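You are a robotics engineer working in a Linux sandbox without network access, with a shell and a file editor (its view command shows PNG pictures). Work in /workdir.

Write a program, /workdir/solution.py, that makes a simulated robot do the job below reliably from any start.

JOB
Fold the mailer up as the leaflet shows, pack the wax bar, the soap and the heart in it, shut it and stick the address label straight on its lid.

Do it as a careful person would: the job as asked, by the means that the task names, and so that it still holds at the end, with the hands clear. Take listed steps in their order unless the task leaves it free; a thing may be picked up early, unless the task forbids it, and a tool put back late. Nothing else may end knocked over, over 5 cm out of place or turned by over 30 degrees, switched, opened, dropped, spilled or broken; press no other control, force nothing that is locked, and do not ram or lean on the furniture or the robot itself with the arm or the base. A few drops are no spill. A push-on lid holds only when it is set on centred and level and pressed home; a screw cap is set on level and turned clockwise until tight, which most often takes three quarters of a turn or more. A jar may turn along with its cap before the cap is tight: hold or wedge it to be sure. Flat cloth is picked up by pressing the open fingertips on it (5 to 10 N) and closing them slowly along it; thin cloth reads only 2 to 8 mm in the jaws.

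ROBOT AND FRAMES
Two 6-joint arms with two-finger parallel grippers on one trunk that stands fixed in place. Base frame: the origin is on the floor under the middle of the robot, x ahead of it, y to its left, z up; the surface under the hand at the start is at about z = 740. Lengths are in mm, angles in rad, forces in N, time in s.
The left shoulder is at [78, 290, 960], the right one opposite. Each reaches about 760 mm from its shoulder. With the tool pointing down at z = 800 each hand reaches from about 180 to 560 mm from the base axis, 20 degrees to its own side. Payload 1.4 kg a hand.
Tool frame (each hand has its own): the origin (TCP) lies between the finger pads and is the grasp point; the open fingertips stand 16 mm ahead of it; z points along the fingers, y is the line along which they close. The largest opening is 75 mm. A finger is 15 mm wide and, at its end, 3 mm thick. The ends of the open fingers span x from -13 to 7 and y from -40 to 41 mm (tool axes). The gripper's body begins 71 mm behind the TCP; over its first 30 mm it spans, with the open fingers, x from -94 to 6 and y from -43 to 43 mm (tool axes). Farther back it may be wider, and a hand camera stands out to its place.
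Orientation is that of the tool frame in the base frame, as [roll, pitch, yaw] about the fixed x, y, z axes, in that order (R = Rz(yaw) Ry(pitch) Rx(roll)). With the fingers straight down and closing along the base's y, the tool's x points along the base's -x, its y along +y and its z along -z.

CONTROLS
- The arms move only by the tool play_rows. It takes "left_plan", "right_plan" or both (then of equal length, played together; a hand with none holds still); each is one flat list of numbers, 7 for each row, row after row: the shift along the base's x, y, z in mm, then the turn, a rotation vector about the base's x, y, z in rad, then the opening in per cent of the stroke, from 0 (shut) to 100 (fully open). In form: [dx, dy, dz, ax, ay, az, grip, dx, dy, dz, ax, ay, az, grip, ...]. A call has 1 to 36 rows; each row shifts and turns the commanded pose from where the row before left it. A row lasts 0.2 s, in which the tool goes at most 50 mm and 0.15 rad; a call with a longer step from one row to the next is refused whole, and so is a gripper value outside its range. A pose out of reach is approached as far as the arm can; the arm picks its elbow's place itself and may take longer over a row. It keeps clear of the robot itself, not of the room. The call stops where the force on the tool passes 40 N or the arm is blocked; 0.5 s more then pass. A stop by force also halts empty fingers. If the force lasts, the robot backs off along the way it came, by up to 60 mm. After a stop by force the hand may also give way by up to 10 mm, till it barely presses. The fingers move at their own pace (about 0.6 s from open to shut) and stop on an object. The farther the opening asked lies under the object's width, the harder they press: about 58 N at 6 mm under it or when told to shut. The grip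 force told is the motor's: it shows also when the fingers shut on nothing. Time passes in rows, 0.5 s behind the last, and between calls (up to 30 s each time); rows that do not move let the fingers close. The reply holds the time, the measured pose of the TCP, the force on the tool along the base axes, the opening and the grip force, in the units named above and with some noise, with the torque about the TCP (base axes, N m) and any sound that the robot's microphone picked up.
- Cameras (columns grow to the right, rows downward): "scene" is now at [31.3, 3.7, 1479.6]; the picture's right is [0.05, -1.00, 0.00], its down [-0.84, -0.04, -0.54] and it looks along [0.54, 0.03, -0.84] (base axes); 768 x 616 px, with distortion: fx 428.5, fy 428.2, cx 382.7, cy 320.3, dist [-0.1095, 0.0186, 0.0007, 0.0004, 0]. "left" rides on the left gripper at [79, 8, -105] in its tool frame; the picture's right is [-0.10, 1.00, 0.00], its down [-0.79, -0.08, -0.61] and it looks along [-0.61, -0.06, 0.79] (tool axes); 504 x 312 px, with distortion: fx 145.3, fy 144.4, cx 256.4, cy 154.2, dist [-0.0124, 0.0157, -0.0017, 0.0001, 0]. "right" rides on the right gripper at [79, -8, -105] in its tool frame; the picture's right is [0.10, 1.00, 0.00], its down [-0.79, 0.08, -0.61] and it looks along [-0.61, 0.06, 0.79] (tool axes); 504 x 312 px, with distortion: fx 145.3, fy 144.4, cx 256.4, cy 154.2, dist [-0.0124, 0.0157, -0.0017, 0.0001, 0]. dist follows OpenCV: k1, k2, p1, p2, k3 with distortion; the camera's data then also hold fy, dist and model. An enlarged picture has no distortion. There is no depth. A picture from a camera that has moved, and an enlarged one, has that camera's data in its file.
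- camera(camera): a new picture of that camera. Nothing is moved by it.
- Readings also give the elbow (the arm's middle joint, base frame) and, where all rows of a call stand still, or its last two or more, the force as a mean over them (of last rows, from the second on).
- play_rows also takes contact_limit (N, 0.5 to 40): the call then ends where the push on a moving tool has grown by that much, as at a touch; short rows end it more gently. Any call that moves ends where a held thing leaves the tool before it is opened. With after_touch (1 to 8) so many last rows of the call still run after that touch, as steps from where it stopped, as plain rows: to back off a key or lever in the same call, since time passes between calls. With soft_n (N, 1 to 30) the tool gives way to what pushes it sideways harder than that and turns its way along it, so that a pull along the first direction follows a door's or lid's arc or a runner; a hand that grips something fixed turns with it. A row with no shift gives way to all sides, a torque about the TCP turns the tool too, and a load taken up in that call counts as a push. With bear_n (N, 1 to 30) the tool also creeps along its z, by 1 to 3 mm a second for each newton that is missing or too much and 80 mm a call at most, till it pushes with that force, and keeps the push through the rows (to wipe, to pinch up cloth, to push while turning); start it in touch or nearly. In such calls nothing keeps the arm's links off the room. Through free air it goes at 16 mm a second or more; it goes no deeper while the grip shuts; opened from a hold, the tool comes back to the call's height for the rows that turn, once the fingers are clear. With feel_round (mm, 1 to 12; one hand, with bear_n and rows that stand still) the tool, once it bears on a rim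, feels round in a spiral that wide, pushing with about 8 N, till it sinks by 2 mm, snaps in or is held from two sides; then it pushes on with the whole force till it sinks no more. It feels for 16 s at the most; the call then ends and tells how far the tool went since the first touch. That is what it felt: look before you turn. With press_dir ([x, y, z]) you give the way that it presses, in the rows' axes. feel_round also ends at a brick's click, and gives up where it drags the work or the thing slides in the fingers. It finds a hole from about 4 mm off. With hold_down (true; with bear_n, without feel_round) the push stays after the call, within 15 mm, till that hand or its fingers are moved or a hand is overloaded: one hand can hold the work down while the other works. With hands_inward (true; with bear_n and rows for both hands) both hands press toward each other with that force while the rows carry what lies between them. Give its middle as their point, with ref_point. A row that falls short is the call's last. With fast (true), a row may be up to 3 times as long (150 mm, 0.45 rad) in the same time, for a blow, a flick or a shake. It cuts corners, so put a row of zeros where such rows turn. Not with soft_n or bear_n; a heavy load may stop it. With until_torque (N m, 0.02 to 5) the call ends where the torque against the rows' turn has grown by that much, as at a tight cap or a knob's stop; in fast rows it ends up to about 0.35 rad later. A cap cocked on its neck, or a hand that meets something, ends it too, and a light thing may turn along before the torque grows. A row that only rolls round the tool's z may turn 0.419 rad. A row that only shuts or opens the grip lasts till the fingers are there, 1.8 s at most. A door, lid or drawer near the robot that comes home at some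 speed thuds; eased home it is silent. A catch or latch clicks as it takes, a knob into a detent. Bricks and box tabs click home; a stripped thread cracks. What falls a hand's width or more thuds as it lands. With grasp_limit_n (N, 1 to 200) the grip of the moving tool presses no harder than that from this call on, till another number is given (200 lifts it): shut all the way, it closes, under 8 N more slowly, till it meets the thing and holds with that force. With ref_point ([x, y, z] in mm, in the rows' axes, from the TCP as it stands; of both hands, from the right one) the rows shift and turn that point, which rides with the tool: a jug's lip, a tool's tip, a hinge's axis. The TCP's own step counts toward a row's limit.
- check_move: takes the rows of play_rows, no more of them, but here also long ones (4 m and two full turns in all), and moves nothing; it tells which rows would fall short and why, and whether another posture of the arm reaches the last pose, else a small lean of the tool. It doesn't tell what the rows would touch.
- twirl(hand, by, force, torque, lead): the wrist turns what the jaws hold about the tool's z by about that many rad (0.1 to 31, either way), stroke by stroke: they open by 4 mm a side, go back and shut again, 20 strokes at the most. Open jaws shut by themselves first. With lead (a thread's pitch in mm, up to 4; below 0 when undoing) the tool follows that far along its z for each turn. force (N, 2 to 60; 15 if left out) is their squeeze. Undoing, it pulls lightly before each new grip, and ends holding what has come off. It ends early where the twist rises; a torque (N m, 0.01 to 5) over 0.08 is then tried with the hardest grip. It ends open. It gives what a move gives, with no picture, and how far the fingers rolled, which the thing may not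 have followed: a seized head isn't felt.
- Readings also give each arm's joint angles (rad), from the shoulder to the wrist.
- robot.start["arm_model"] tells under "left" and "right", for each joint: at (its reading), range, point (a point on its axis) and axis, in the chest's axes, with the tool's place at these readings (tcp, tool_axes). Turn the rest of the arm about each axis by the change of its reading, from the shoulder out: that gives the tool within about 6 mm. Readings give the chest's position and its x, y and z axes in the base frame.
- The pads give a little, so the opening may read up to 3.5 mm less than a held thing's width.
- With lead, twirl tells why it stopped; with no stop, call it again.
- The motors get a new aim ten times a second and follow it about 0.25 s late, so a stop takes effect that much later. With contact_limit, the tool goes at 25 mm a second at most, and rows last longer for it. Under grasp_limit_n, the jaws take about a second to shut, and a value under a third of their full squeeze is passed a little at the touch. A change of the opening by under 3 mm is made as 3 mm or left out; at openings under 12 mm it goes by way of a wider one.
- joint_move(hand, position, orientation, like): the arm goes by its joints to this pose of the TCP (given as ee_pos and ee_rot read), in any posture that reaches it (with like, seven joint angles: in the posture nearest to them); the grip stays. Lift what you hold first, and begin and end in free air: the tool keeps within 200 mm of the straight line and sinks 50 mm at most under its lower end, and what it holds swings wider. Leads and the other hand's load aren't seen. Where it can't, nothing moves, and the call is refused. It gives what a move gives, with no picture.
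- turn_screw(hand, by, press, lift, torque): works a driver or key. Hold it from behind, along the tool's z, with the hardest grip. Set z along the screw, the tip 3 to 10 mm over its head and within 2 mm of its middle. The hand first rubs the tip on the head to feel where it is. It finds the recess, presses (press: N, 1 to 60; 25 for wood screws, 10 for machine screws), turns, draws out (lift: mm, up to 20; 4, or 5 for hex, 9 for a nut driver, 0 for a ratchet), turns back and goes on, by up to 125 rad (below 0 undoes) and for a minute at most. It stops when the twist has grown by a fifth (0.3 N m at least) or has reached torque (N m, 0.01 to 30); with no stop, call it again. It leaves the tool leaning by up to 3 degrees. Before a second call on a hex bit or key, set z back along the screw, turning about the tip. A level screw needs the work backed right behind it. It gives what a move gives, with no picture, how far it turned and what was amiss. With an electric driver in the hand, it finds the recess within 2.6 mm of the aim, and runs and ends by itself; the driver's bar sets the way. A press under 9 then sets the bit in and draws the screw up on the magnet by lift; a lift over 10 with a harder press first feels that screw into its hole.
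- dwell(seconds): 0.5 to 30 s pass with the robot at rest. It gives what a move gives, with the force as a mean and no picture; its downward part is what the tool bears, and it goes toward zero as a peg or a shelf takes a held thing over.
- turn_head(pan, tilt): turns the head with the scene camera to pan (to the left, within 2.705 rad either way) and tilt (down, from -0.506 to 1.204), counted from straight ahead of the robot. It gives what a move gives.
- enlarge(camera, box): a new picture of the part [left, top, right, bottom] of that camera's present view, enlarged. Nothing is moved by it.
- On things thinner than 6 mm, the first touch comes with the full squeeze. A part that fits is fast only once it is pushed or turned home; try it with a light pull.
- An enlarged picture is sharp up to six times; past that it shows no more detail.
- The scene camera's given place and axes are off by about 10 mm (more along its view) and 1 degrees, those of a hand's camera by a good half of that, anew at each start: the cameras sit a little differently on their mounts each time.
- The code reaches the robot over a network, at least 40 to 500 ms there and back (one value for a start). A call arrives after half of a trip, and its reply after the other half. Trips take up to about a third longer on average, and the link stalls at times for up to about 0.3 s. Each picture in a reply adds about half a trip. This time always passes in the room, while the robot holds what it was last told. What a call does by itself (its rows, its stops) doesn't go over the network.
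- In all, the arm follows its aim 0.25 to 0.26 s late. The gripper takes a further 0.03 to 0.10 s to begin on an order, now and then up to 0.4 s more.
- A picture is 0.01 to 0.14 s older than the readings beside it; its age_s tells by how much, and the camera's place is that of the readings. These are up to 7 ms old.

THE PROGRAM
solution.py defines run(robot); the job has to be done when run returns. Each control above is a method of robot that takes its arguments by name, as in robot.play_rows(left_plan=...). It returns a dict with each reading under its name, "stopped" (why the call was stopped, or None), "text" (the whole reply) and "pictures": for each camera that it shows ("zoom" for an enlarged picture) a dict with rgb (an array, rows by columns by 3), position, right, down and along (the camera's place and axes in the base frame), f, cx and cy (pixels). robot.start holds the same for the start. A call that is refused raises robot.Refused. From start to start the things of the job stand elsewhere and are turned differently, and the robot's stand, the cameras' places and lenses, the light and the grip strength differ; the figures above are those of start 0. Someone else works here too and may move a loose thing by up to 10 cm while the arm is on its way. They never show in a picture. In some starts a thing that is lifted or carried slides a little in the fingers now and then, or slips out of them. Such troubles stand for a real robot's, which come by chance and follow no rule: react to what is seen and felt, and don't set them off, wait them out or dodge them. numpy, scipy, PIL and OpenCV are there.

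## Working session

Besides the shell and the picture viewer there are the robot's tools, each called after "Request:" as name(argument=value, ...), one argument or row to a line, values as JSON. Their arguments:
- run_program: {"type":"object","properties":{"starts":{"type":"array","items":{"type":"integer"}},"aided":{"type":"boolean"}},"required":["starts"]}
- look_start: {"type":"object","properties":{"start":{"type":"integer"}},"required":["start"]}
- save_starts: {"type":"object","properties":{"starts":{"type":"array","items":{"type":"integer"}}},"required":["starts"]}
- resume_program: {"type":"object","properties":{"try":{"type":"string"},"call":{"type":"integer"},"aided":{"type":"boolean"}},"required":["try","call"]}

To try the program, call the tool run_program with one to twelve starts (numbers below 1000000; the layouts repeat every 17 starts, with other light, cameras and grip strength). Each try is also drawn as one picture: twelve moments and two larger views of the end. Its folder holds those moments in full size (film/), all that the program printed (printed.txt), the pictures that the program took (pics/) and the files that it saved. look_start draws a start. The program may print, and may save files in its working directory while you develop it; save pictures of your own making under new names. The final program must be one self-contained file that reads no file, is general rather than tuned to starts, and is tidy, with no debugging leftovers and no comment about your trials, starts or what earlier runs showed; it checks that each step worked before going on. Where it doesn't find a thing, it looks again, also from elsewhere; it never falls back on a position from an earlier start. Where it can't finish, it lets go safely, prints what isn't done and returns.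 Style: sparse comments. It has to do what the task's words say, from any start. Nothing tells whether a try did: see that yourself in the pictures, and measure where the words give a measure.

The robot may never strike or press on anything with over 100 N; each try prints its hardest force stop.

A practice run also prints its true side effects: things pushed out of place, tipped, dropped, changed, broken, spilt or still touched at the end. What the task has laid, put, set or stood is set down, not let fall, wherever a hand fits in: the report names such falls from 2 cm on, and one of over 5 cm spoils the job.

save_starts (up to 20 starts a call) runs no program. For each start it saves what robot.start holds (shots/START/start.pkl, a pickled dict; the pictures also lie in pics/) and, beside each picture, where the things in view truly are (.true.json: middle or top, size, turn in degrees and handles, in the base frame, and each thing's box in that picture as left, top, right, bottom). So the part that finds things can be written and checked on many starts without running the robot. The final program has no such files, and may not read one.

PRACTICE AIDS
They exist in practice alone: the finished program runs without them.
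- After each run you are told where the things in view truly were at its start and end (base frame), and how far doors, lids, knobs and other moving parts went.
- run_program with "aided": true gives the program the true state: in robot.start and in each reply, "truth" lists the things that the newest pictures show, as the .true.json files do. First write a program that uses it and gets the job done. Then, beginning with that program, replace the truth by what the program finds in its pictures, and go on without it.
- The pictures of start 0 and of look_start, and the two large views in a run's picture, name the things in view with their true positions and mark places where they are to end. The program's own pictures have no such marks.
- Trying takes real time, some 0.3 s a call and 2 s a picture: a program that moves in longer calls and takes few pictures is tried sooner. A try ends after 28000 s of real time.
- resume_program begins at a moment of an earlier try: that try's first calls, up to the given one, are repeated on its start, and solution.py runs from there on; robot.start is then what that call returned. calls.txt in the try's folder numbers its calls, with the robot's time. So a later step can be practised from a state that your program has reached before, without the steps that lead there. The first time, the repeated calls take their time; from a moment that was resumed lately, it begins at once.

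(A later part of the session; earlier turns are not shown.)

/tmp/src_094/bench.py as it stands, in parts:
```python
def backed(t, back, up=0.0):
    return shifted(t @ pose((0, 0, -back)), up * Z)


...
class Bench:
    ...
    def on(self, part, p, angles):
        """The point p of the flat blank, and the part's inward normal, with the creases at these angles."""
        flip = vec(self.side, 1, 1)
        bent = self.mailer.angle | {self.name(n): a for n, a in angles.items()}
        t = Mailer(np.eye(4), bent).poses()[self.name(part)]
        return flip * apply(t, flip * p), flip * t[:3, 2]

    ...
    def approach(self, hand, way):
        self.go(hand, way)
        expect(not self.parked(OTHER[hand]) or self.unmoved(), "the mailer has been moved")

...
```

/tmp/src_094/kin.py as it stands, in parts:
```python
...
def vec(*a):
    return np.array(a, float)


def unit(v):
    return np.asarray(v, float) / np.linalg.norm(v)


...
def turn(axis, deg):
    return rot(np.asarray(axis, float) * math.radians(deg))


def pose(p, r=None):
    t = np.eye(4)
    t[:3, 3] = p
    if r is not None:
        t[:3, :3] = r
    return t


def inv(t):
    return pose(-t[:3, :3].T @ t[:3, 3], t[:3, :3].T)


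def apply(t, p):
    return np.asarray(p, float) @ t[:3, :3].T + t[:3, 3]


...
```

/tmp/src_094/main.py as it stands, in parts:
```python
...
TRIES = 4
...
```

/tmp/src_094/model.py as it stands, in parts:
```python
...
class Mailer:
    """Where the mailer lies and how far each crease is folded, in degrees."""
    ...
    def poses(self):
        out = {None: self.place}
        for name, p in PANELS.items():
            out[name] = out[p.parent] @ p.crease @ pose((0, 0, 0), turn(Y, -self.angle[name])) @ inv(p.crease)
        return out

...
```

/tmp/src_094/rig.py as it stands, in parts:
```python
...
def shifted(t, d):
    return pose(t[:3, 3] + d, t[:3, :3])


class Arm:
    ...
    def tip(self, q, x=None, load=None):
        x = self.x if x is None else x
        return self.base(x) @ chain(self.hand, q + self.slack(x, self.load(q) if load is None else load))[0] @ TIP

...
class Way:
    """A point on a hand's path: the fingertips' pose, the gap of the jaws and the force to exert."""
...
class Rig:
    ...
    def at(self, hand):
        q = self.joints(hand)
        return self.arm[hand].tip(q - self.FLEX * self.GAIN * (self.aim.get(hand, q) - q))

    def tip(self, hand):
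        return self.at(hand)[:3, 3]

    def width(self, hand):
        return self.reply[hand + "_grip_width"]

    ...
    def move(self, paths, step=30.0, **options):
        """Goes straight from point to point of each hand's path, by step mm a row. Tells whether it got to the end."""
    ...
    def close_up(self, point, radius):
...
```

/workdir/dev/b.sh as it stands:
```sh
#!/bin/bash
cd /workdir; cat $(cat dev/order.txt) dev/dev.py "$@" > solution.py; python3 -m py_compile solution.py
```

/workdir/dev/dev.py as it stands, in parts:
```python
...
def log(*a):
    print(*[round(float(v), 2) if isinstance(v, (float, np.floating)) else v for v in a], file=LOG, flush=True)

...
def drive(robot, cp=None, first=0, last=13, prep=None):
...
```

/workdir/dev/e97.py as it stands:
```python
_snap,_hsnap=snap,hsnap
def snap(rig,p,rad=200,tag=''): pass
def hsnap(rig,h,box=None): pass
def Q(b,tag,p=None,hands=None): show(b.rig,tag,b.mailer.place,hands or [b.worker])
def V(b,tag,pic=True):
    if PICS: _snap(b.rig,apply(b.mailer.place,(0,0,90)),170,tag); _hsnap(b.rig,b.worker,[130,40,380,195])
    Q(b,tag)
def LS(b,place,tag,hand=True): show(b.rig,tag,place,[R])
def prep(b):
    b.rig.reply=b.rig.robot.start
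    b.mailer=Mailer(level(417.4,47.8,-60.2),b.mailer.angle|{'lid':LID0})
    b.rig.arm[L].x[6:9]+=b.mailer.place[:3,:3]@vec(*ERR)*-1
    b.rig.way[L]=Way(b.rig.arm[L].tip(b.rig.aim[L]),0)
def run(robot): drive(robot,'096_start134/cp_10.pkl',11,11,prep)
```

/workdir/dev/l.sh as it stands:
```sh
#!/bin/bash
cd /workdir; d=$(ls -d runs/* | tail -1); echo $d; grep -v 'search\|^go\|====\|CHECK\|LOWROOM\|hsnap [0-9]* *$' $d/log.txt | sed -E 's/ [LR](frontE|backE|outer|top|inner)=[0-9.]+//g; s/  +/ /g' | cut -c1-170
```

```bash
cd /workdir; cat src/rig.py; cat dev/dev.py
```

```text
# Hand poses are those of the fingertips' end, 16 mm ahead of the TCP.
TIP = pose((0, 0, 16.0))
DEG = math.pi / 180
PARK = {h: pose((240, 450 * SIDE[h], 960), turn(Z, 35 * SIDE[h]) @ DOWN) for h in HANDS}


class Failed(Exception):
    pass


def expect(good, otherwise):
    if not good:
        raise Failed(otherwise)


def frame(z, y):
    z = unit(z)
    y = unit(y - z * np.dot(y, z))
    return np.column_stack([np.cross(y, z), y, z])


def blend(a, b, s):
    return pose(a[:3, 3] * (1 - s) + b[:3, 3] * s, rot(rotvec(b[:3, :3] @ a[:3, :3].T) * s) @ a[:3, :3])


def shifted(t, d):
    return pose(t[:3, 3] + d, t[:3, :3])


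class Arm:
    """One arm's true kinematics: joint offsets, sag, the base's and the camera's mounting."""

    SPREAD = vec(1, 2, 2, 5, 2, 1.5, 25, 6, 10, 1, 1, 1, 5, 5, 5, 0.7, 0.7, 0.7, 0.1, 0.1, 0.3, 0.5)
    EXPECTED = np.concatenate([np.zeros(18), (0.03, -0.05, 0.5, 1.0)])

    def __init__(self, hand):
        self.hand = hand
        self.x = self.EXPECTED.copy()
        self.mount = None
        self.shots = []
        self.tip_ray = None

    def load(self, q):
        t, p, a = chain(self.hand, q)
        masses = ((1.2, (p[1] + p[2]) / 2), (1.0, (p[2] + p[3]) / 2), (0.45, p[4]), (0.4, p[5]), (0.7, apply(t, (-40, 0, -90))))
        m, c = vec(*[m for m, _ in masses]), vec(*[c for _, c in masses])
        return vec(*[9.81e-3 * np.cross(m[j - 1:] @ (c[j - 1:] - p[j]), -Z) @ a[j] for j in range(1, 5)])

    def base(self, x):
        foot = pose((60, 300 * SIDE[self.hand], 919))
        return foot @ nudge(np.concatenate([x[6:9], x[9:12] * DEG])) @ inv(foot)

    def slack(self, x, load):
        return (x[:6] + np.concatenate([[0], x[18:22] * load, [0]])) * DEG

    def tip(self, q, x=None, load=None):
        x = self.x if x is None else x
        return self.base(x) @ chain(self.hand, q + self.slack(x, self.load(q) if load is None else load))[0] @ TIP

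    def lens(self, x=None):
        x = self.x if x is None else x
        return self.mount @ nudge(np.concatenate([x[12:15], x[15:18] * DEG]))

    def joints(self, t):
        """Joint readings that put the fingertips at t, and the room left to the joints' limits."""
        q, room = solve_arm(self.hand, inv(self.base(self.x)) @ t @ inv(TIP))
        q = q - self.slack(self.x, self.load(q))
        return q, min(room + 0.1 if room > -0.1 and q[2] > 0.25 else room, (q - Q_MIN).min(), (Q_MAX - q).min())

    def nearest(self, t):
        return np.clip(self.joints(t)[0], Q_MIN + 0.02, Q_MAX - 0.02)

    def lever(self, q):
        """Joint torques in N m for each newton that the fingertips exert."""
        t, p, a = chain(self.hand, q)
        return np.cross(a, (t @ TIP)[:3, 3] - p) / 1000

    def fit(self):
        def error(x):
            lens, out = self.lens(x), [0.5 * (x - self.EXPECTED) / self.SPREAD]
            for q, load, seen in self.shots:
                t, s = self.tip(q, x, load), seen @ inv(lens)
                out += [t[:3, 3] - s[:3, 3], cv2.Rodrigues(t[:3, :3] @ s[:3, :3].T)[0].ravel() * 3 / DEG]
            if self.tip_ray is not None:
                v = apply(inv(lens), (5.5, 0, 0))
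                out.append((v[:2] - self.tip_ray * v[2]) * (3, 1))
            return np.concatenate(out)

        fit = optimize.least_squares(error, self.x, loss="soft_l1", x_scale=self.SPREAD, max_nfev=12)
        self.x = fit.x
        return np.linalg.norm(fit.fun[22:22 + 6 * len(self.shots)].reshape(-1, 6), axis=1)


class Way:
    """A point on a hand's path: the fingertips' pose, the gap of the jaws and the force to exert."""

    def __init__(self, t=None, gap=None, force=(0, 0, 0)):
        self.t, self.gap, self.force = t, gap, np.asarray(force, float)

    def after(self, last):
        return Way(last.t if self.t is None else self.t, last.gap if self.gap is None else self.gap, self.force)

    def toward(self, other, s):
        return Way(blend(self.t, other.t, s), self.gap * (1 - s) + other.gap * s, self.force * (1 - s) + other.force * s)


class Rig:
    """Moves both hands to true poses and takes pictures whose cameras are placed truly."""

    GAIN = vec(80, 80, 80, 10, 10, 10)
    FLEX = vec(0, 0.03, 0.03, 0.7, 0.9, 0.9) * DEG
    STICTION = vec(0.2, 0.3, 0.3, 0.22, 0.2, 0.2) * DEG
    STRIDE = vec(0.09, 0.1, 0.1, 0.12, 0.12, 0.13)

    def __init__(self, robot):
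        self.robot = robot
        self.reply = robot.start
        self.arm = {h: Arm(h) for h in HANDS}
        self.way, self.sent, self.aim, self.lead = {}, {}, {}, {}
        self.scene_fix = np.eye(4)
        self.scene = None
        self.clicked = False
        for h in HANDS:
            self.rest(h, self.width(h))
            self.arm[h].mount = inv(self.reading(h) @ TIP) @ View(robot.start["pictures"][h]).given

    def rest(self, hand, gap):
        self.way[hand], self.sent[hand] = Way(self.at(hand), gap), self.reading(hand)
        self.aim[hand], self.lead[hand] = self.joints(hand), np.zeros(6)

    def reading(self, hand):
        return pose(self.reply[hand + "_ee_pos"], Rotation.from_euler("xyz", self.reply[hand + "_ee_rot"]).as_matrix())

    def joints(self, hand):
        return solve_arm(hand, self.reading(hand))[0]

    def at(self, hand):
        q = self.joints(hand)
        return self.arm[hand].tip(q - self.FLEX * self.GAIN * (self.aim.get(hand, q) - q))

    def tip(self, hand):
        return self.at(hand)[:3, 3]

    def width(self, hand):
        return self.reply[hand + "_grip_width"]

    def force(self, hand):
        """What the fingertips exert, from how far the joints trail their aim."""
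        q = self.joints(hand)
        return np.linalg.lstsq(self.arm[hand].lever(q) / self.GAIN[:, None], self.aim[hand] - q, rcond=None)[0]

    def legs(self, paths):
        paths = {h: p if isinstance(p, list) else [p] for h, p in paths.items() if p is not None}
        here = {h: self.way[h] for h in paths}
        for i in range(max(map(len, paths.values()))):
            ways = {h: p[min(i, len(p) - 1)] for h, p in paths.items()}
            there = {h: (w if isinstance(w, Way) else Way(w)).after(here[h]) for h, w in ways.items()}
            yield here, there
            here = there

    def move(self, paths, step=30.0, **options):
        """Goes straight from point to point of each hand's path, by step mm a row. Tells whether it got to the end."""
        rows = []
        for here, there in self.legs(paths):
            n = max(max(np.linalg.norm(b.t[:3, 3] - here[h].t[:3, 3]) / step, np.linalg.norm(b.force - here[h].force) / 3,
                        np.linalg.norm(rotvec(b.t[:3, :3] @ here[h].t[:3, :3].T)) / min(0.13, 0.03 + 0.007 * step))
                    for h, b in there.items())
            n = max(1, math.ceil(n - 1e-6))
            for s in np.arange(1, n + 1) / n:
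                rows.append({h: here[h].toward(b, s) for h, b in there.items()})
        return self.play(rows, **options)

    def travel(self, paths, **options):
        """Goes through free air from point to point by the joints, so that every pose on the way can be reached."""
        rows = []
        for here, there in self.legs(paths):
            ends = {h: [self.arm[h].nearest(w[h].t) for w in (here, there)] for h in here}
            n = math.ceil(max(np.abs((b - a) / self.STRIDE).max() for a, b in ends.values()) + 1e-6)
            for s in np.arange(1, n + 1) / n:
                rows.append({h: Way(self.arm[h].tip(a + (b - a) * s), there[h].gap) for h, (a, b) in ends.items()})
        return self.play(rows, **options)

    def play(self, rows, holding=False, **options):
        """Plays the rows. Card that yields in the jaws is told as a loss too: that ends the rows only when holding."""
        hands, steps = list(rows[0]), []
        sent, aim, lead = dict(self.sent), dict(self.aim), dict(self.lead)
        for number, row in enumerate(rows):
            last, d = dict(sent), {}
            for h, way in row.items():
                q = self.arm[h].joints(way.t)[0]; low_room(self, h, way.t)
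                q = q + self.arm[h].lever(q) @ way.force * (1 / self.GAIN + self.FLEX)
                q = np.clip(q, Q_MIN + 0.015, Q_MAX - 0.015)
                aim[h], lead[h] = q, np.clip(lead[h] + 2 * (q - aim[h]), -self.STICTION, self.STICTION)
                sent[h] = chain(h, q + lead[h])[0]
                d[h] = np.concatenate([sent[h][:3, 3] - last[h][:3, 3], rotvec(sent[h][:3, :3] @ last[h][:3, :3].T)])
            n = math.ceil(max(max(np.linalg.norm(v[:3]) / 49, np.linalg.norm(v[3:]) / 0.147, 1e-3) for v in d.values()))
            steps += [(number, {h: (d[h] / n, row[h], blend(last[h], sent[h], (k + 1) / n), aim[h], lead[h]) for h in hands}) for k in range(n)]
        for i in range(0, len(steps), 36):
            numbers, part = zip(*steps[i:i + 36])
            plans = {h + "_plan": [float(v) for s in part for v in (*s[h][0], np.clip(s[h][1].gap / 0.75, 0, 100))] for h in hands}
            self.ask("play_rows", **plans, **options)
            for h in hands:
                _, self.way[h], self.sent[h], self.aim[h], self.lead[h] = part[-1][h]
            stopped = self.reply["stopped"] or ""
            if stopped or "out of reach" in self.reply["text"]:
                # A stop also takes the push from the hand that has no rows.
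                pushing = {h: w for h, w in self.way.items() if stopped and h not in hands and w.force.any()}
                for h in HANDS if stopped else hands:
                    self.rest(h, self.way[h].gap)
                if pushing:
                    self.move(pushing)
                at = re.search(r"in row (\d+)", stopped)
                if holding or not at or "left the tool" not in stopped:
                    return False
                done = numbers[min(int(at[1]), len(numbers)) - 1] + 1
                return self.play(rows[done:] or rows[-1:], len(rows) == 1, **options)
        return True

    def settle(self, hand, target, within=1.0, tries=3):
        """Shifts the aim until the fingertips are at the target."""
        for _ in range(tries):
            miss = target - self.tip(hand)
            if np.linalg.norm(miss) < within:
                break
            way = self.way[hand]
            self.move({hand: Way(shifted(way.t, 0.8 * miss), force=way.force)})

    def catch_up(self, hand):
        """Rows are relative: where a hand in free air is far from its aim, sends it there by its joints."""
        aim = self.sent[hand]
        if np.linalg.norm(self.reading(hand)[:3, 3] - aim[:3, 3]) > 11:
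            log('CATCH UP', hand, self.reading(hand)[:3, 3] - aim[:3, 3])
            orientation = Rotation.from_matrix(aim[:3, :3]).as_euler("xyz")
            self.ask("joint_move", hand=hand, position=aim[:3, 3].tolist(), orientation=orientation.tolist())

    def ask(self, control, **arguments):
        reply = getattr(self.robot, control)(**arguments)
        self.clicked |= "click" in reply["text"]
        if "left_ee_pos" in reply:
            self.reply = reply
        return reply

    def grip(self, hand, gap, **options):
        self.move({hand: Way(gap=gap, force=self.way[hand].force)}, **options)

    def scene_view(self):
        self.scene = View(self.ask("camera", camera="scene")["pictures"]["scene"])
        self.scene.pose = self.scene.given @ self.scene_fix
        return self.scene

    def close_up(self, point, radius):
        s = self.scene
        uv = s.project(point)
        half = radius * s.f[0] / np.linalg.norm(point - s.pose[:3, 3]) * vec(1, s.h / s.w)
        box = np.clip(np.concatenate([uv - half, uv + half]), 0, (s.w, s.h, s.w, s.h))
        view = View(self.ask("enlarge", camera="scene", box=[int(v) for v in box])["pictures"]["zoom"])
        view.pose = s.pose
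        return view

    def hand_view(self, hand, box=None):
        if box is None:
            view = View(self.ask("camera", camera=hand)["pictures"][hand])
        else:
            view = View(self.ask("enlarge", camera=hand, box=box)["pictures"]["zoom"])
        view.pose = self.at(hand) @ self.arm[hand].lens()
        return view

    def look_at(self, point):
        d = point - vec(30, 0, 1480)
        pan, tilt = math.atan2(d[1], d[0]), math.atan2(-d[2], math.hypot(d[0], d[1]))
        self.ask("turn_head", pan=pan, tilt=min(tilt, 1.2))
        return self.scene_view()

import os, sys, time, pickle, traceback
np.set_printoptions(precision=1, suppress=True, linewidth=200)
LOG = open('log.txt', 'w')
def log(*a):
    print(*[round(float(v), 2) if isinstance(v, (float, np.floating)) else v for v in a], file=LOG, flush=True)

class Spy:
    def __init__(s, robot, n=0):
        s._r = robot; s.n = n; s.truth = robot.start.get('truth'); s.start = robot.start; s.Refused = robot.Refused; s.t = 0
    def __getattr__(s, k):
        f = getattr(s._r, k)
        def g(**kw):
            s.n += 1
            r = f(**kw)
            if r.get('truth'): s.truth = r['truth']
            s.t = r.get('time_s', s.t)
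            if r.get('stopped'): log('   STOP', s.n, r['stopped'][:150])
            if k != 'play_rows' and 'heard' in r['text']: log('   HEARD', s.n, k, [l for l in r['text'].split('\n') if 'heard' in l])
            if k == 'play_rows':
                for l in r['text'].split('\n'):
                    if not l.startswith(('time_s', 'left_', 'right_', 'chest', 'head pan', 'left joints', 'right joints', 'stopped', 'stops so far')): log('   TEXT', s.n, l[:170])
            return r
        return g

def _pack(o):
    if isinstance(o, Spy): return ('@robot',)
    if type(o) is globals().get(type(o).__name__) and type(o).__module__ == __name__ and hasattr(o, '__dict__'):
        return ('@obj', type(o).__name__, {k: _pack(v) for k, v in o.__dict__.items()})
    if isinstance(o, dict): return {k: _pack(v) for k, v in o.items() if k not in ('pictures',)}
    if isinstance(o, list): return [_pack(v) for v in o]
    return o
def _unpack(o, robot):
    if isinstance(o, tuple) and len(o) and isinstance(o[0], str) and o[0] == '@robot': return robot
    if isinstance(o, tuple) and len(o) and isinstance(o[0], str) and o[0] == '@obj':
        x = object.__new__(globals()[o[1]]); x.__dict__.update({k: _unpack(v, robot) for k, v in o[2].items()}); return x
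    if isinstance(o, dict): return {k: _unpack(v, robot) for k, v in o.items()}
    if isinstance(o, list): return [_unpack(v, robot) for v in o]
    return o
def checkpoint(name, state, spy):
    log('CHECKPOINT', name, 'call', spy.n, 't', spy.t, 'cpu', round(time.process_time()))
    pickle.dump((spy.n, _pack(state)), open(f'cp_{name}.pkl', 'wb'))
def restore(path, robot):
    n, st = pickle.load(open('/workdir/runs/' + path, 'rb')); spy = Spy(robot, n)
    return _unpack(st, spy), spy
_last = {}
def angles(spy):
    now = {t['name'].replace('mailer ', '').replace('left ', 'L').replace('right ', 'R').replace(' wall', '').replace(' ear', 'E').replace('wall ',''): round(t['now']) for t in spy.truth or [] if 'now' in t}
    now |= {'@': (*[round(c) for c in t['centre']], round(t['yaw']), t['tilt']) for t in spy.truth or [] if t['name'] == 'mailer'}
    out = ' '.join(f'{k}={v}' for k, v in now.items() if (v != _last.get(k) if k == '@' else abs(v - _last.get(k, 0)) > 1))
    _last.update({k: v for k, v in now.items() if k == '@' or abs(v - _last.get(k, 0)) > 1})
    return [out]
def show(rig, tag, B=None, hands=HANDS):
    Bi = inv(B) if B is not None else np.eye(4)
    log(rig.robot.n, tag, *[f"{h[0].upper()}{apply(Bi, rig.tip(h))} e{Bi[:3,:3]@(rig.tip(h)-rig.way[h].t[:3,3])} f{Bi[:3,:3]@rig.force(h)} g{rig.width(h)}" for h in hands])
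def brief(m):
    return f"[{m.place[0,3]:.1f} {m.place[1,3]:.1f} {yaw_of(m.place):.1f}] "+' '.join(f"{k.replace('left ','L').replace('right ','R').replace(' ear','E')}={v:.1f}" for k,v in m.angle.items() if abs(v)>0.05)
_k = [0]
def snap(rig, p, rad=200, tag=''):
    v = rig.close_up(np.asarray(p, float), rad); log(rig.robot.n, '  snap', _k[0], tag, *angles(rig.robot)); cv2.imwrite(f's{_k[0]:02d}.jpg', v.rgb[..., ::-1]); _k[0] += 1
    return v
def hsnap(rig, h, box=None):
    v = rig.hand_view(h, box); log(rig.robot.n, '  hsnap', _k[0], *angles(rig.robot)); cv2.imwrite(f's{_k[0]:02d}.jpg', v.rgb[..., ::-1]); _k[0] += 1
    return v
def overlay(view, m, hidden=None):
    im = view.rgb.copy()
    e = Edges(view, m, PANELS, np.zeros((view.h, view.w), np.float32) if hidden is None else hidden)
    if hidden is not None: im[hidden > .5] //= 2
    for p, ev in zip(e.uv, e.evidence()): cv2.circle(im, tuple(np.int32(p * 8)), 12, (255, 255, 0) if ev > .5 else (255, 0, 255), -1, cv2.LINE_AA, 3)
    return im
def keep(im):
    cv2.imwrite(f's{_k[0]:02d}.jpg', im[..., ::-1]); _k[0] += 1
def S(b, tag, p=(0, 20, 50), rad=230):
    show(b.rig, tag, b.mailer.place); snap(b.rig, apply(b.mailer.place, p), rad)
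def recentre(b):
    rig=b.rig; d=np.append(np.mean([a.x[6:8] for a in rig.arm.values()],0),0)
    for h,a in rig.arm.items(): a.x[6:9]-=d; rig.way[h]=Way(shifted(rig.way[h].t,-d),rig.way[h].gap,rig.way[h].force)
    rig.scene.pose=shifted(rig.scene.pose,-d); rig.scene_fix=inv(rig.scene.given)@rig.scene.pose; b.mailer.place=shifted(b.mailer.place,-d)
def P(b,tag):
    out=[]
    for p in ((0,70,50),(0,-62,40),(95*b.side,0,60)): b.rig.close_up(apply(b.mailer.place,p),25); out+=angles(b.rig.robot)
    show(b.rig,tag+' '+' '.join(out),b.mailer.place)
DEEP=False
def Q(b,tag,p=None,hands=None):
    b.rig.close_up(apply(b.mailer.place,(92*b.side,0,50) if p is None else p),25)
    show(b.rig,tag+' '+angles(b.rig.robot)[0],b.mailer.place,hands or [b.worker])
def resync(b):
    rig=b.rig; rig.reply=rig.robot.start; rig.clicked=False
    for h in HANDS:
        t=rig.sent[h]; off=np.linalg.norm(rig.reading(h)[:3,3]-t[:3,3])
        rig.ask('joint_move',hand=h,position=[float(v) for v in t[:3,3]],orientation=[float(v) for v in Rotation.from_matrix(t[:3,:3]).as_euler('xyz')])
        log('resync',h,off,np.linalg.norm(rig.reading(h)[:3,3]-t[:3,3]))
    b.look()
def LS(b,place,tag,hand=True):
    snap(b.rig,b.rig.tip(R)+(20,0,0),110); show(b.rig,tag+' '+str([(t['centre'],t['yaw'],t['tilt'],t['foot_top_z']) for t in b.rig.robot.truth or [] if t['name']=='address label']),place,[R])
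    if hand: hsnap(b.rig,R,[150,90,360,220])
def parked(b):
    rig=b.rig; rig.reply=rig.robot.start
    for h in HANDS: rig.rest(h,0)
    resync(b)
SHUT={'lid':91,'tuck':88,'back':90,'front':90,'left wing':89,'right wing':89}
def drive(robot, cp=None, first=0, last=13, prep=None):
    if cp: 
        (b,),robot=restore(cp,robot); b.tries=0
        if prep: prep(b)
        else: resync(b)
    else:
        pass
        robot=Spy(robot); b=survey(Rig(robot)); checkpoint('survey',[b],robot)
    for i,(name,*step) in list(enumerate(STEPS))[first:last+1]:
        try:
            log('====',i,name); carry_out(b,*step); checkpoint(str(i),[b],robot)
        except Exception as e:
            log('FAILED',traceback.format_exc()[-700:])
            break
def V(b,tag,pic=True):
    if pic: snap(b.rig,apply(b.mailer.place,(0,0,110)),150); hsnap(b.rig,b.worker,[130,40,380,195])
    else: b.rig.close_up(apply(b.mailer.place,(0,-40,110)),60)
    show(b.rig,tag+' '+angles(b.rig.robot)[0],b.mailer.place,[b.worker])

EXTRA=[0]; _low={}
def low_room(rig,h,t):
    q,room=rig.arm[h].joints(t)
    if room<0.06 and room<_low.get((rig.robot.n,h),1)-0.03: _low[rig.robot.n,h]=room; log('  LOWROOM',rig.robot.n+1,h,room,np.degrees(q).round())
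```

```bash
cd /workdir; cat src/model.py src/track.py; for r in 097 098 099 100; do d=$(ls -d runs/${r}*); echo $d; grep -v 'search\|^go\|====\|CHECK\|LOWROOM\|hsnap [0-9]* *$' $d/log.txt | sed -E 's/ [LR](frontE|backE|outer|top|inner)=[0-9.]+//g; s/  +/ /g' | cut -c1-170; done
```

```text
class Panel:
    """A stiff piece of the mailer, with its crease, in the flat blank's coordinates."""

    def __init__(self, parent, hinge, out, corners):
        self.parent = parent
        c = vec(*corners)
        self.corners = c if cv2.contourArea(np.float32(c), True) > 0 else c[::-1]
        # The crease's frame: x runs out along the flat panel, y along the crease, z up.
        self.crease = pose((*hinge, CARD / 2), frame(Z, np.cross(Z, (*out, 0))))
        side = np.roll(self.corners, -1, 0) - self.corners
        self.normals = side[:, ::-1] * (1, -1) / np.linalg.norm(side, axis=1, keepdims=True)
        self.offsets = (self.normals * self.corners).sum(1)
        lo, hi = self.corners.min(0), self.corners.max(0)
        grid = np.mgrid[lo[0] + 3:hi[0]:8, lo[1] + 3:hi[1]:8].reshape(2, -1).T
        dots = np.concatenate([self.corners, along_polygon(self.corners, 5, 0)[0], grid[self.beyond(grid) < 0]])
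        self.dots = np.column_stack([dots, np.full(len(dots), CARD / 2)])
        self.rim, along = along_polygon(self.corners, 4.0, 1.5)
        self.rim_along = np.column_stack([along, np.zeros(len(along))])
        self.face = grid[self.beyond(grid) < -4][::3]

    def beyond(self, p):
        return (p[..., :2] @ self.normals.T - self.offsets).max(-1)


def make_panels():
    def both(half):
        return flat_outline(vec(*half))

    panels = {"floor": Panel(None, (0, 0), (1, 0), both([(98.25, -59), (98.25, 59)])),
              "front": Panel("floor", (0, -59), (0, -1), both([(94.8, -121.3), (94.8, -59)])),
              "back": Panel("floor", (0, 59), (0, 1), both([(94.8, 59), (94.8, 122)])),
              "lid": Panel("back", (0, 122), (0, 1), both([(87.05, 122), (87.05, 236.9)])),
              "tuck": Panel("lid", (0, 236.9), (0, 1), both([(82.5, 236.9), (82.2, 272), (80.2, 281), (75, 288), (68, 292), (59, 293.5)]))}
    ear = vec((94.8, 63), (146.5, 63), (149.5, 66), (149.5, 104), (124, 117.5), (94.8, 119.5))
    wing = vec((87.05, 124), (97, 126.6), (106.5, 131), (115, 138), (123, 146), (132.2, 158.6), (141, 173.8), (141, 211), (87.05, 230))
    for hand in HANDS:
        s = -SIDE[hand]
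        for name, parent, x, y, corners in (
                ("front ear", "front", 94.8, -91, ear * (1, -1)), ("back ear", "back", 94.8, 91, ear),
                ("wing", "lid", 87.05, 192, wing),
                ("outer", "floor", 98.25, 0, [(98.25, -60.1), (161.3, -60.1), (161.3, 60.1), (98.25, 60.1)]),
                ("top", hand + " outer", 161.3, 0, [(161.3, -56), (168.1, -55.7), (168.1, 55.7), (161.3, 56)]),
                ("inner", hand + " top", 168.1, 0, [(168.1, -55.7), (229, -53), (229, 53), (168.1, 55.7)])):
            panels[hand + " " + name] = Panel(parent, (s * x, y), (s, 0), vec(*corners) * (s, 1))
    return panels


PANELS = make_panels()


class Mailer:
    """Where the mailer lies and how far each crease is folded, in degrees."""

    def __init__(self, place, angles=None):
        self.place = place
        self.angle = dict.fromkeys(PANELS, 0.0) | (angles or {})

    def bent(self, angles):
        return Mailer(self.place, self.angle | angles)

    def poses(self):
        out = {None: self.place}
        for name, p in PANELS.items():
            out[name] = out[p.parent] @ p.crease @ pose((0, 0, 0), turn(Y, -self.angle[name])) @ inv(p.crease)
        return out

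    def crease(self, name):
        return self.poses()[PANELS[name].parent] @ PANELS[name].crease

    def dots(self, names=PANELS):
        poses = self.poses()
        return np.concatenate([apply(poses[n], PANELS[n].dots) for n in names])


def hull(points):
    """Planes that bound the points: the hull's faces, and more that cut its sharp corners."""
    ways = vec(*[unit(d) for d in np.mgrid[-1:2, -1:2, -1:2].reshape(3, -1).T if d.any()])
    planes = np.concatenate([spatial.ConvexHull(points).equations, np.column_stack([ways, -(points @ ways.T).max(0)])])
    return np.unique(planes.round(4), axis=0)


def brick(xs, ys, zs):
    return vec(*[(x, y, z) for x in xs for y in ys for z in zs])


FINGER_CUTS = [brick((6, x), (0, y), (z,)) for x, y, z in ((-5, 2, 0), (-31, 5.5, -25), (-64, 15, -50), (-94, 24, -60), (-94, 24, -72))]
FINGER = [np.concatenate(pair) for pair in zip(FINGER_CUTS, FINGER_CUTS[1:])]
BODY = [brick((-94, 6), (-45, 45), (-72, -97)), brick((61, 97), (-26, 26), (-102, -140)), brick((0, 70), (-14, 14), (-105, -135))]
FINGER_HULLS, BODY_HULLS = [hull(p) for p in FINGER], [hull(p) for p in BODY]


def to_segment(points, a, b):
    s = np.clip((points - a) @ (b - a) / ((b - a) @ (b - a)), 0, 1)
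    return np.linalg.norm(points - a - s[:, None] * (b - a), axis=1)


class Shape:
    """The room that one arm takes up with its fingertips at t."""

    def __init__(self, arm, t, gap=0.0):
        q, self.room = arm.joints(t)
        self.t, self.gap = t, gap
        tool, p, axes = chain(arm.hand, q)
        p = apply(t @ inv(tool @ TIP), [*p[:5], p[4] + 68 * SIDE[arm.hand] * axes[4]])
        self.links = [(apply(t, (-44, 0, -110)), p[4], 33), (p[5], p[4], 35), (p[4], p[3], 43), (p[3], p[2], 45), (p[2], p[1], 50)]

    def distance(self, points):
        """How far each point is from the arm."""
        v = apply(inv(self.t), points)
        d = [(v @ h[:, :3].T + h[:, 3]).max(1) for h in BODY_HULLS]
        v[:, 1] = np.abs(v[:, 1]) - self.gap / 2
        d += [(v @ h[:, :3].T + h[:, 3]).max(1) for h in FINGER_HULLS]
        return np.min(d + [to_segment(points, a, b) - r for a, b, r in self.links], 0)

    def parts(self):
        fingers = [(p + (0, self.gap / 2, 0)) * (1, s, 1) for p in FINGER for s in (1, -1)]
        return [(apply(self.t, p), 0) for p in fingers + BODY] + [(vec(a, b), r) for a, b, r in self.links]

    def balls(self):
        finger = np.concatenate(FINGER_CUTS) + (0, self.gap / 2, 0)
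        corners = apply(self.t, np.concatenate([finger, finger * (1, -1, 1), brick((-94, -44, 6), (-45, 0, 45), (-72, -97)), BODY[1]]))
        balls = [(*(a + (b - a) * s), r) for a, b, r in self.links for s in np.linspace(0, 1, 5)]
        return np.concatenate([np.column_stack([corners, np.zeros(len(corners))]), balls])

    def apart(self, other):
        return min((a.distance(b[:, :3]) - b[:, 3]).min() for a, b in ((self, other.balls()), (other, self.balls())))

    def off_table(self):
        b = np.delete(self.balls(), np.r_[0:8, 20:28], 0)
        return (b[:, 2] - b[:, 3]).min() - TABLE

    def off_trunk(self):
        b = self.balls()[:-7]
        return (np.linalg.norm(np.maximum(np.abs(b[:, :3] - (0, 0, 800)) - (165, 500, 50), 0), axis=1) - b[:, 3]).min()


def hand_pose(p, lean_x, lean_y, spin):
    """Fingertips at p, the camera toward the bearing spin, and the wrist then leaned toward x and y, in degrees."""
    return pose(p, rot(vec(-lean_y, lean_x, 0) * DEG) @ turn(Z, spin + 180) @ DOWN)


SIDES = max(len(p.corners) for p in PANELS.values())
NORMALS = vec(*[np.resize(p.normals, (SIDES, 2)) for p in PANELS.values()])
OFFSETS = vec(*[np.resize(p.offsets, SIDES) for p in PANELS.values()])


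def family(name):
    return [name] + [n for child, p in PANELS.items() if p.parent == name for n in family(child)]


def face_seen(poses, eye, rays):
    """For each ray, the number of the panel whose coloured face it meets first; -1 for a cut edge or none."""
    back = vec(*[inv(poses[n]) for n in PANELS])
    o, d = back[:, :3, :3] @ eye + back[:, :3, 3], rays @ back[:, :3, :3].transpose(0, 2, 1)
    depths = []
    for z in (CARD * (o[:, 2] > CARD / 2), CARD * (o[:, 2] <= CARD / 2)):
        s = (z - o[:, 2])[:, None] / (d[..., 2] + 1e-12)
        p = o[:, None, :2] + s[..., None] * d[..., :2]
        inside = ((p @ NORMALS.transpose(0, 2, 1)) < OFFSETS[:, None] + 0.01).all(-1) & (s > 0)
        depths.append(np.where(inside, s, np.inf))
    depths = np.concatenate(depths + [np.full((1, len(rays)), 1e9)])
    first = depths.argmin(0)
    return np.where(first < len(PANELS), first, -1)


class Edges:
    """The places in a view where the mailer's colour should end at the given panels' rims, as the model has it."""

    def __init__(self, view, mailer, names, hidden):
        poses, eye, order = mailer.poses(), view.pose[:3, 3], list(PANELS)
        local, owner, uv, normal, faces = [], [], [], [], []
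        for n in names:
            p, t = PANELS[n], poses[n]
            for z in (0, CARD):
                rim = np.column_stack([p.rim, np.full(len(p.rim), z)])
                a, b = view.project(apply(t, [rim, rim + p.rim_along]))
                local.append(rim)
                uv.append(a)
                normal.append((b - a)[:, ::-1] * (1, -1))
                owner += [order.index(n)] * len(rim)
            faces.append(apply(t, np.column_stack([p.face, np.full(len(p.face), CARD / 2)])))
        local, owner, uv, normal = np.concatenate(local), np.array(owner), np.concatenate(uv), np.concatenate(normal)
        normal /= np.linalg.norm(normal, axis=1, keepdims=True) + 1e-9
        faces = view.project(np.concatenate(faces))
        probes = np.concatenate([uv + k * normal for k in (-2, -0.4, 0.4, 2)] + [faces])
        teal = face_seen(poses, eye, view.rays(probes)) >= 0
        free = view.inside(probes, 4) & (view.sample(hidden, probes) < 0.5)
        n = 4 * len(uv)
        a, b, c, d = teal[:n].reshape(4, -1)
        ok = (a == b) & (b != c) & (c == d) & free[:n].reshape(4, -1).all(0)
        normal[c] *= -1
        self.view, self.local, self.owner, self.uv, self.normal = view, local[ok], owner[ok], uv[ok], normal[ok]
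        self.faces = faces[teal[n:] & free[n:]]

    def tealness(self, uv):
        return np.clip((self.view.sample(self.view.hue, uv) - 0.03) / 0.09, 0, 1) if len(uv) else np.zeros(0)

    def evidence(self):
        return np.max([self.tealness(self.uv + (k - 2) * self.normal) * (1 - self.tealness(self.uv + (k + 2) * self.normal))
                       for k in (-2, 0, 2)], 0)

    def score(self):
        return (self.evidence() - 0.35).sum() - (1 - self.tealness(self.faces)).sum()

    def snap(self, reach):
        """Moves each place to the nearest end of the colour; tells which were found."""
        if not len(self.uv):
            return np.zeros(0, bool)
        s = np.arange(-reach - 3, reach + 3.01, 0.5)
        line = self.uv[:, None] + s[None, :, None] * self.normal[:, None]
        tint, teal = ndimage.gaussian_filter1d(self.view.sample(self.view.tint, line), 1.2, axis=1), self.tealness(line)
        drop = (tint[:, 5:-7] - tint[:, 7:-5]) * teal[:, 2:-10] * (1 - teal[:, 10:-2])
        k = (drop * (1 - 0.5 * np.abs(s[6:-6]) / reach)).argmax(1)
        i = np.arange(len(k))
        self.uv = self.uv + s[k + 6, None] * self.normal
        return (teal[i, k + 2] > 0.6) & (teal[i, k + 10] < 0.5) & (drop[i, k] > 2)

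    def points(self, poses):
        t = vec(*[poses[n] for n in PANELS])[self.owner]
        return (t[:, :3, :3] @ self.local[..., None])[..., 0] + t[:, :3, 3]

    def miss(self, poses):
        return ((self.view.project(self.points(poses)) - self.uv) * self.normal).sum(1)


def arm_mask(view, shapes):
    mask = np.zeros((view.h, view.w), np.uint8)
    for shape in shapes:
        for part, radius in shape.parts():
            depth = apply(inv(view.pose), part)[:, 2].min()
            if depth > 20 + 2 * radius:
                outline = cv2.convexHull(np.int32(np.clip(view.project(part), -20000, 20000)))
                cv2.fillConvexPoly(mask, outline, 1)
                cv2.polylines(mask, [outline], True, 1, int(min(2 * (radius + 3) * view.f[0] / depth, 900)) + 1)
    return mask.astype(np.float32)


def scan_crease(view, hidden, mailer, names, angles, unsure):
    """The best fitting angle, the same for each of the named creases."""
    parts = [n for n in family(names[0]) if not any(n in family(u) for u in unsure if u in family(names[0]))]

    def score(a):
        return Edges(view, mailer.bent(dict.fromkeys(names, a)), parts, hidden).score()

    lever = np.linalg.norm(apply(inv(mailer.crease(names[0])), mailer.dots(parts))[:, ::2], axis=1).max()
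    best = max(np.arange(angles[0], angles[1] + 1, min(2, 180 / lever)), key=score)
    return mailer.bent(dict.fromkeys(names, float(best)))


def search_mailer(view, hidden, mailer):
    """Where the mailer's outline fits best, far round its last place."""
    teal = cv2.blur(np.clip((view.hue - 0.03) / 0.09, 0, 1), (5, 5))
    shifts = np.mgrid[-112:113:7, -112:113:7, :1].reshape(3, -1).T
    best = (-1, mailer)
    for yaw in range(-30, 31, 5):
        turned = Mailer(mailer.place @ level(0, 0, yaw, 0), mailer.angle)
        e = Edges(view, turned, PANELS, 0 * hidden)
        uv, normal = view.project(e.points(turned.poses())[::3] + shifts[:, None]), 8 * e.normal[::3]
        score = (view.sample(teal, uv - normal) - view.sample(teal, uv + normal)).sum(1)
        if score.max() > best[0]:
            best = score.max(), Mailer(shifted(turned.place, shifts[score.argmax()]), mailer.angle)
    return best[1]


def fit_mailer(view, hidden, mailer, free, reaches=(8, 5, 3, 2)):
    """Fits the mailer's place and the named creases to the view; gives it with the share of its edges that fit."""
    x = np.zeros(3 + len(free))

    def model(x):
        angles = {n: mailer.angle[n] + a for n, a in zip(free, x[3:])}
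        return Mailer(mailer.place @ level(*x[:3], 0), mailer.angle | angles)

    for reach in reaches:
        edges = Edges(view, model(x), PANELS, hidden)
        found = edges.snap(reach)

        def error(x):
            return edges.miss(model(x).poses()) * found

        r = error(x)
        jac = np.column_stack([(error(x + 0.05 * d) - r) / 0.05 for d in np.eye(len(x))])
        prior, dx = np.diag([0.02] * 3 + [0.05] * len(free)), 0 * x
        for _ in range(8):
            w = 1 / (1 + ((r + jac @ dx) / (0.3 * reach)) ** 2)
            dx = -np.linalg.solve(jac.T @ (jac * w[:, None]) + prior, jac.T @ (r * w) + prior @ x)
        x = x + dx
    return model(x), (found & (np.abs(r + jac @ dx) < 1.5)).sum() / max(len(found), 50)
runs/097_start134
look 0.68 [417.5 47.8 -60.3] front=88.7 back=89.5 lid=-0.6 tuck=48.0 Lwing=87.8 Rwing=90.4 Llid wing=88 tuck flap=48 @=(418, 34, 741, -63, 0)
look 0.69 [417.4 47.8 -60.2] front=88.7 back=89.5 lid=-0.6 tuck=48.0 Lwing=87.8 Rwing=88.8 
look 0.68 [417.4 47.8 -60.2] front=88.7 back=89.5 lid=-0.6 tuck=48.0 Lwing=87.8 Rwing=88.8 Rlid wing=87 back=89
503 snap 3 pushed tuck flap=106 lid=20 back=91
504 hsnap 4 @=(419, 34, 741, -63, 0)
504 pushed L[-18.6 24. 156.1] e[ -8.6 -17.8 -4.2] f[ 0.9 2.7 -4.2] g58.0
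506 snap 5 wedged tuck flap=123 lid=14 front=90 @=(422, 34, 741, -63, 0)
507 wedged L[-18.5 25.5 152.2] e[ -8.5 -11.7 -2.8] f[ 1.7 2.1 -4.3] g38.1
509 snap 7 led tuck flap=125 lid=69 @=(424, 33, 741, -63, 0)
510 led L[-15.3 -29.1 80.3] e[-5.3 2.9 -2.8] f[ 1. 0. -2.] g38.1
512 snap 9 swung tuck flap=101 lid=75 Rlid wing=89 @=(424, 33, 741, -62, 0)
513 swung L[-13.2 -36.7 80.5] e[-4.9 0.1 -5.5] f[ 0.7 -1. -1.2] g42.2
515 snap 11 down tuck flap=88 lid=91 @=(423, 33, 741, -62, 0)
516 down L[-14.3 -47.4 53.2] e[-6.8 4.2 -0.5] f[ 1.5 0.1 -4.8] g61.7
517 f L[-14.6 -46. 53.2] e[-7.1 5.6 -0.4] f[ 1.1 -0.5 -8.5] g62.0
518 f L[-14.7 -44.1 54.4] e[-7.3 7.4 0.8] f[ 0.9 -1. -14.7] g62.3
520 off L[-22.8 -49.5 129.4] e[-1.4 3.1 -1.6] f[ 0.3 -0.4 0.9] g61.7
look 0.41 [421.5 46.7 -59.6] front=88.7 back=89.5 lid=90.5 tuck=89.0 Lwing=87.8 Rwing=88.8 
lid 86.16
runs/098_start134
look 0.64 [417.5 48.0 -60.3] front=88.7 back=89.5 lid=-0.6 tuck=48.0 Lwing=88.5 Rwing=90.4 tuck flap=48 Llid wing=88 Rlid wing=87 back=89 @=(418, 34, 741, -63, 0)
500 pushed L[-16.8 23.1 156.8] e[ -6.8 -18.7 -3.5] f[ 0.4 3. -4.2] g58.0
501 wedged L[-18.3 24. 153.7] e[ -8.3 -13.2 -1.3] f[ 1.7 2.3 -4.8] g38.1
502 led L[-12.5 -28.3 83.7] e[-2.5 3.6 0.7] f[ 1.2 0.3 -1.8] g38.1
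503 swung L[ -9.7 -36. 82.3] e[-1.4 0.8 -3.7] f[ 0.2 -1.1 -1.1] g41.2
504 down L[-12.9 -48.5 52.5] e[-5.4 3.1 -1.1] f[ 1.4 0.1 -4.6] g62.0
505 f L[-12.9 -47.6 53.1] e[-5.4 4. -0.5] f[ 1.2 -0.1 -8.7] g62.3
506 f L[-13.5 -45.8 54.1] e[-6.1 5.8 0.5] f[ 1. -0.5 -14.8] g62.3
508 off L[-21.8 -52.3 128.4] e[-1.6 1.9 -2.6] f[ 0.5 -0.1 0.9] g62.0
look 0.42 [431.3 48.8 -59.0] front=88.7 back=89.5 lid=90.5 tuck=89.0 Lwing=88.5 Rwing=90.4 @=(433, 35, 741, -61, 0)
lid 86.16
runs/099_start134
look 0.64 [417.5 48.0 -60.3] front=88.7 back=89.5 lid=-0.6 tuck=48.0 Lwing=88.5 Rwing=90.4 tuck flap=48 Llid wing=88 Rlid wing=87 back=89 @=(418, 34, 741, -63, 0)
501 snap 1 pushed tuck flap=103 lid=19 back=91 front=90 @=(419, 34, 741, -63, 0)
502 pushed L[-19.6 22.9 153.2] e[ -9.6 -18.9 -7.1] f[ 0.6 2.9 -3.3] g58.0
504 snap 3 wedged tuck flap=116 lid=16 @=(422, 34, 741, -62, 0)
505 wedged L[-21.1 24.9 151.7] e[-11.1 -12.3 -3.3] f[ 2.2 2.1 -4.6] g38.1
507 snap 5 led lid=70 Rlid wing=89 @=(429, 34, 741, -62, 0)
508 led L[-15. -28.7 79.6] e[-5. 3.2 -3.5] f[ 0.9 -0.2 -1.4] g38.1
510 snap 7 swung tuck flap=102 lid=73
511 swung L[-12.3 -35.5 81.8] e[-4. 1.3 -4.2] f[ 0.8 -0.9 -1.4] g41.2
513 snap 9 down tuck flap=88 lid=91 @=(427, 33, 741, -61, 0)
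514 down L[-14.3 -47.6 49.8] e[-6.9 4. -3.8] f[ 0.9 -0.6 -3.1] g62.0
515 f L[-14.4 -46.4 50.3] e[-6.9 5.2 -3.4] f[ 0.7 -0.9 -7.1] g62.3
516 f L[-14.4 -44.8 51.3] e[-6.9 6.8 -2.3] f[ 0.6 -1.2 -13.4] g62.3
518 off L[-22.7 -50.8 126.6] e[-1.6 2.4 -1.5] f[ 0.6 -0.1 0.5] g61.7
look 0.42 [425.4 46.7 -58.8] front=88.7 back=89.5 lid=90.5 tuck=89.0 Lwing=88.5 Rwing=90.4 
lid 89.3
runs/100_start134
look 0.65 [417.5 48.0 -60.3] front=88.7 back=89.5 lid=-0.6 tuck=48.0 Lwing=88.5 Rwing=90.4 tuck flap=48 Llid wing=88 Rlid wing=87 back=89 @=(418, 34, 741, -63, 0)
501 snap 1 pushed tuck flap=88 lid=43 front=90 back=91 @=(421, 54, 741, -65, 0)
502 hsnap 2 tuck flap=69 lid=41 @=(441, 53, 741, -66, 0)
502 pushed L[-14.3 25.5 163.4] e[ -4.3 -16.2 3.1] f[ 1.2 2.3 -5.8] g58.9
504 snap 3 wedged lid=39 @=(461, 48, 741, -67, 0)
505 wedged L[-20.3 25.6 147.7] e[-10.3 -11.6 -7.3] f[ 1.7 2.2 -3.2] g40.0
507 snap 5 led tuck flap=62 lid=79 Rlid wing=89 @=(463, 49, 741, -67, 0)
508 led L[-17.7 -31.5 70.5] e[ -7.7 0.4 -12.6] f[ 0.8 -0.3 0.4] g40.0
510 snap 7 swung tuck flap=54 lid=76 @=(464, 49, 741, -67, 0)
511 swung L[-14.2 -42. 76.5] e[-5.9 -5.2 -9.5] f[ 0.5 -0.2 -0.4] g43.1
513 snap 9 down lid=84 @=(470, 52, 741, -68, 0)
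514 down L[-17.1 -57.3 40.7] e[ -9.6 -5.8 -12.9] f[ 0.4 0.2 -0.9] g61.7
515 f L[-30.7 -67.4 25.4] e[-23.2 -15.8 -28.2] f[ 0.3 0.3 -0.8] g61.7
516 f L[-44.1 -73.1 12.2] e[-36.6 -21.5 -41.4] f[ 0.2 -0.1 -3. ] g61.4
518 off L[-50.9 -75. 88.9] e[-2.2 4.7 -1.9] f[ 0.6 -0.4 0.9] g61.7
look 0.45 [468.3 68.9 -66.1] front=88.7 back=89.5 lid=90.5 tuck=89.0 Lwing=88.5 Rwing=90.4 @=(471, 53, 741, -68, 0)
lid 56.4
RETRY the lid doesn't stay shut
FAILED Traceback (most recent call last):
 File "solution.py", line 2297, in drive
 ~~~~~~~~~^^^^^^^^^
 File "solution.py", line 2173, in carry_out
 raise Failed("it failed again and again")
<run_path>.Failed: it failed again and again
```

```bash
cd /workdir; cat > dev/e101.py <<'EOF'
def W(b,tag,pic=False):
    rig=b.rig
    if pic: _hsnap(rig,L,[130,40,380,195])
    else: rig.close_up(apply(b.mailer.place,(0,20,130)),120)
    tr={t['name']:t for t in rig.robot.truth}
    lid,tuck=[next((t['now'] for n,t in tr.items() if k in n and 'wing' not in n and 'now' in t),np.nan) for k in ('mailer lid','tuck')]
    back=next((t['now'] for n,t in tr.items() if 'back wall' in n),90)
    c=vec(*tr['mailer']['centre']) if 'mailer' in tr else None
    if c is not None:
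        if not hasattr(b,'c0'): b.c0=c; b.p0=b.mailer.place
        b.dc=b.p0[:3,:3].T@(c-b.c0)
    m=Mailer(shifted(b.p0,b.p0[:3,:3]@(b.dc*(1,1,0))),b.mailer.angle|{'lid':lid,'tuck':tuck,'back':back})
    t=shifted(rig.at(L),b.p0[:3,:3]@vec(*ERR)); g=rig.width(L)
    fs=[apply(t,(0,s*g/2,0)) for s in (1,-1)]; fs.sort(key=lambda p: apply(inv(m.place),p)[1])
    P=m.poses(); ft=apply(inv(P['tuck']),fs[0])-(0,236.9,0); rl=apply(inv(P['lid']),fs[1])-(0,236.9,0)
    Bi=inv(b.mailer.place)
    log(rig.robot.n,tag,f'lid {lid:.0f} tuck {tuck:.0f} back {back:.0f} box{b.dc[:2]} F{ft} R{rl[1:]} e{Bi[:3,:3]@(rig.tip(L)-rig.way[L].t[:3,3])} f{Bi[:3,:3]@rig.force(L)} g{g:.0f}')
def corner_of(b):
    def corner(lid, tuck, across=0.0, along=0.0, gap=None, out=None):
        def tips(angle):
            angles = {"lid": lid, "tuck": angle}
            return b.on("lid", (10, 210.9, 0), angles)[0], b.on("tuck", (10, 236.9+(out or 42), 0), angles)[0]
        rear, front = tips(max(tuck, 112))
        span, normal = rear - front, b.on("lid", Z, {"lid": lid})[1]
        gap = gap or np.linalg.norm(span)
        force, slope = across * normal + along * np.cross(X, normal), math.degrees(math.atan2(span[2], span[1]))
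        way = b.way(tips(tuck)[1] + gap / 2 * unit(span), (LEAN, 0, 0), force, gap)
        way.t = pose(way.t[:3, 3], turn(b.mailer.place[:3, 0], slope) @ way.t[:3, :3])
        return way
    return corner
LEAN=33
EOF
cat > /tmp/o.py <<'EOF'
PICS=False; LID0=-0.6; ERR=(0,4,0); TRIES=1
def lead_lid(b):
    rig, hand = b.rig, b.worker; corner=corner_of(b)
    lid = b.mailer.angle["lid"]
    b.approach(hand, Way(backed(corner(lid, 22, gap=66).t, 10, 10), 66)); W(b,'pre')
    for i,(dl,t,ac,al,g) in enumerate([(0,35,0,0,66),(.5,48,.25,.75,66),(1,60,.5,1.5,66),(1.7,68,.33,2,65),(2.3,77,.17,2.5,65),(3,85,0,3,64),(3.5,95,0,3.5,61),(4,106,0,4,58)]):
        rig.move({hand: corner(lid+dl,t,ac,al,g)}, 8); W(b,f'p{t}',i%2)
    raise SystemExit
def run(robot):
    try: drive(robot,'096_start134/cp_10.pkl',11,11,prep)
    except SystemExit: pass
EOF
dev/b.sh dev/e97.py dev/e101.py /tmp/o.py
```

```text
(no output)
```

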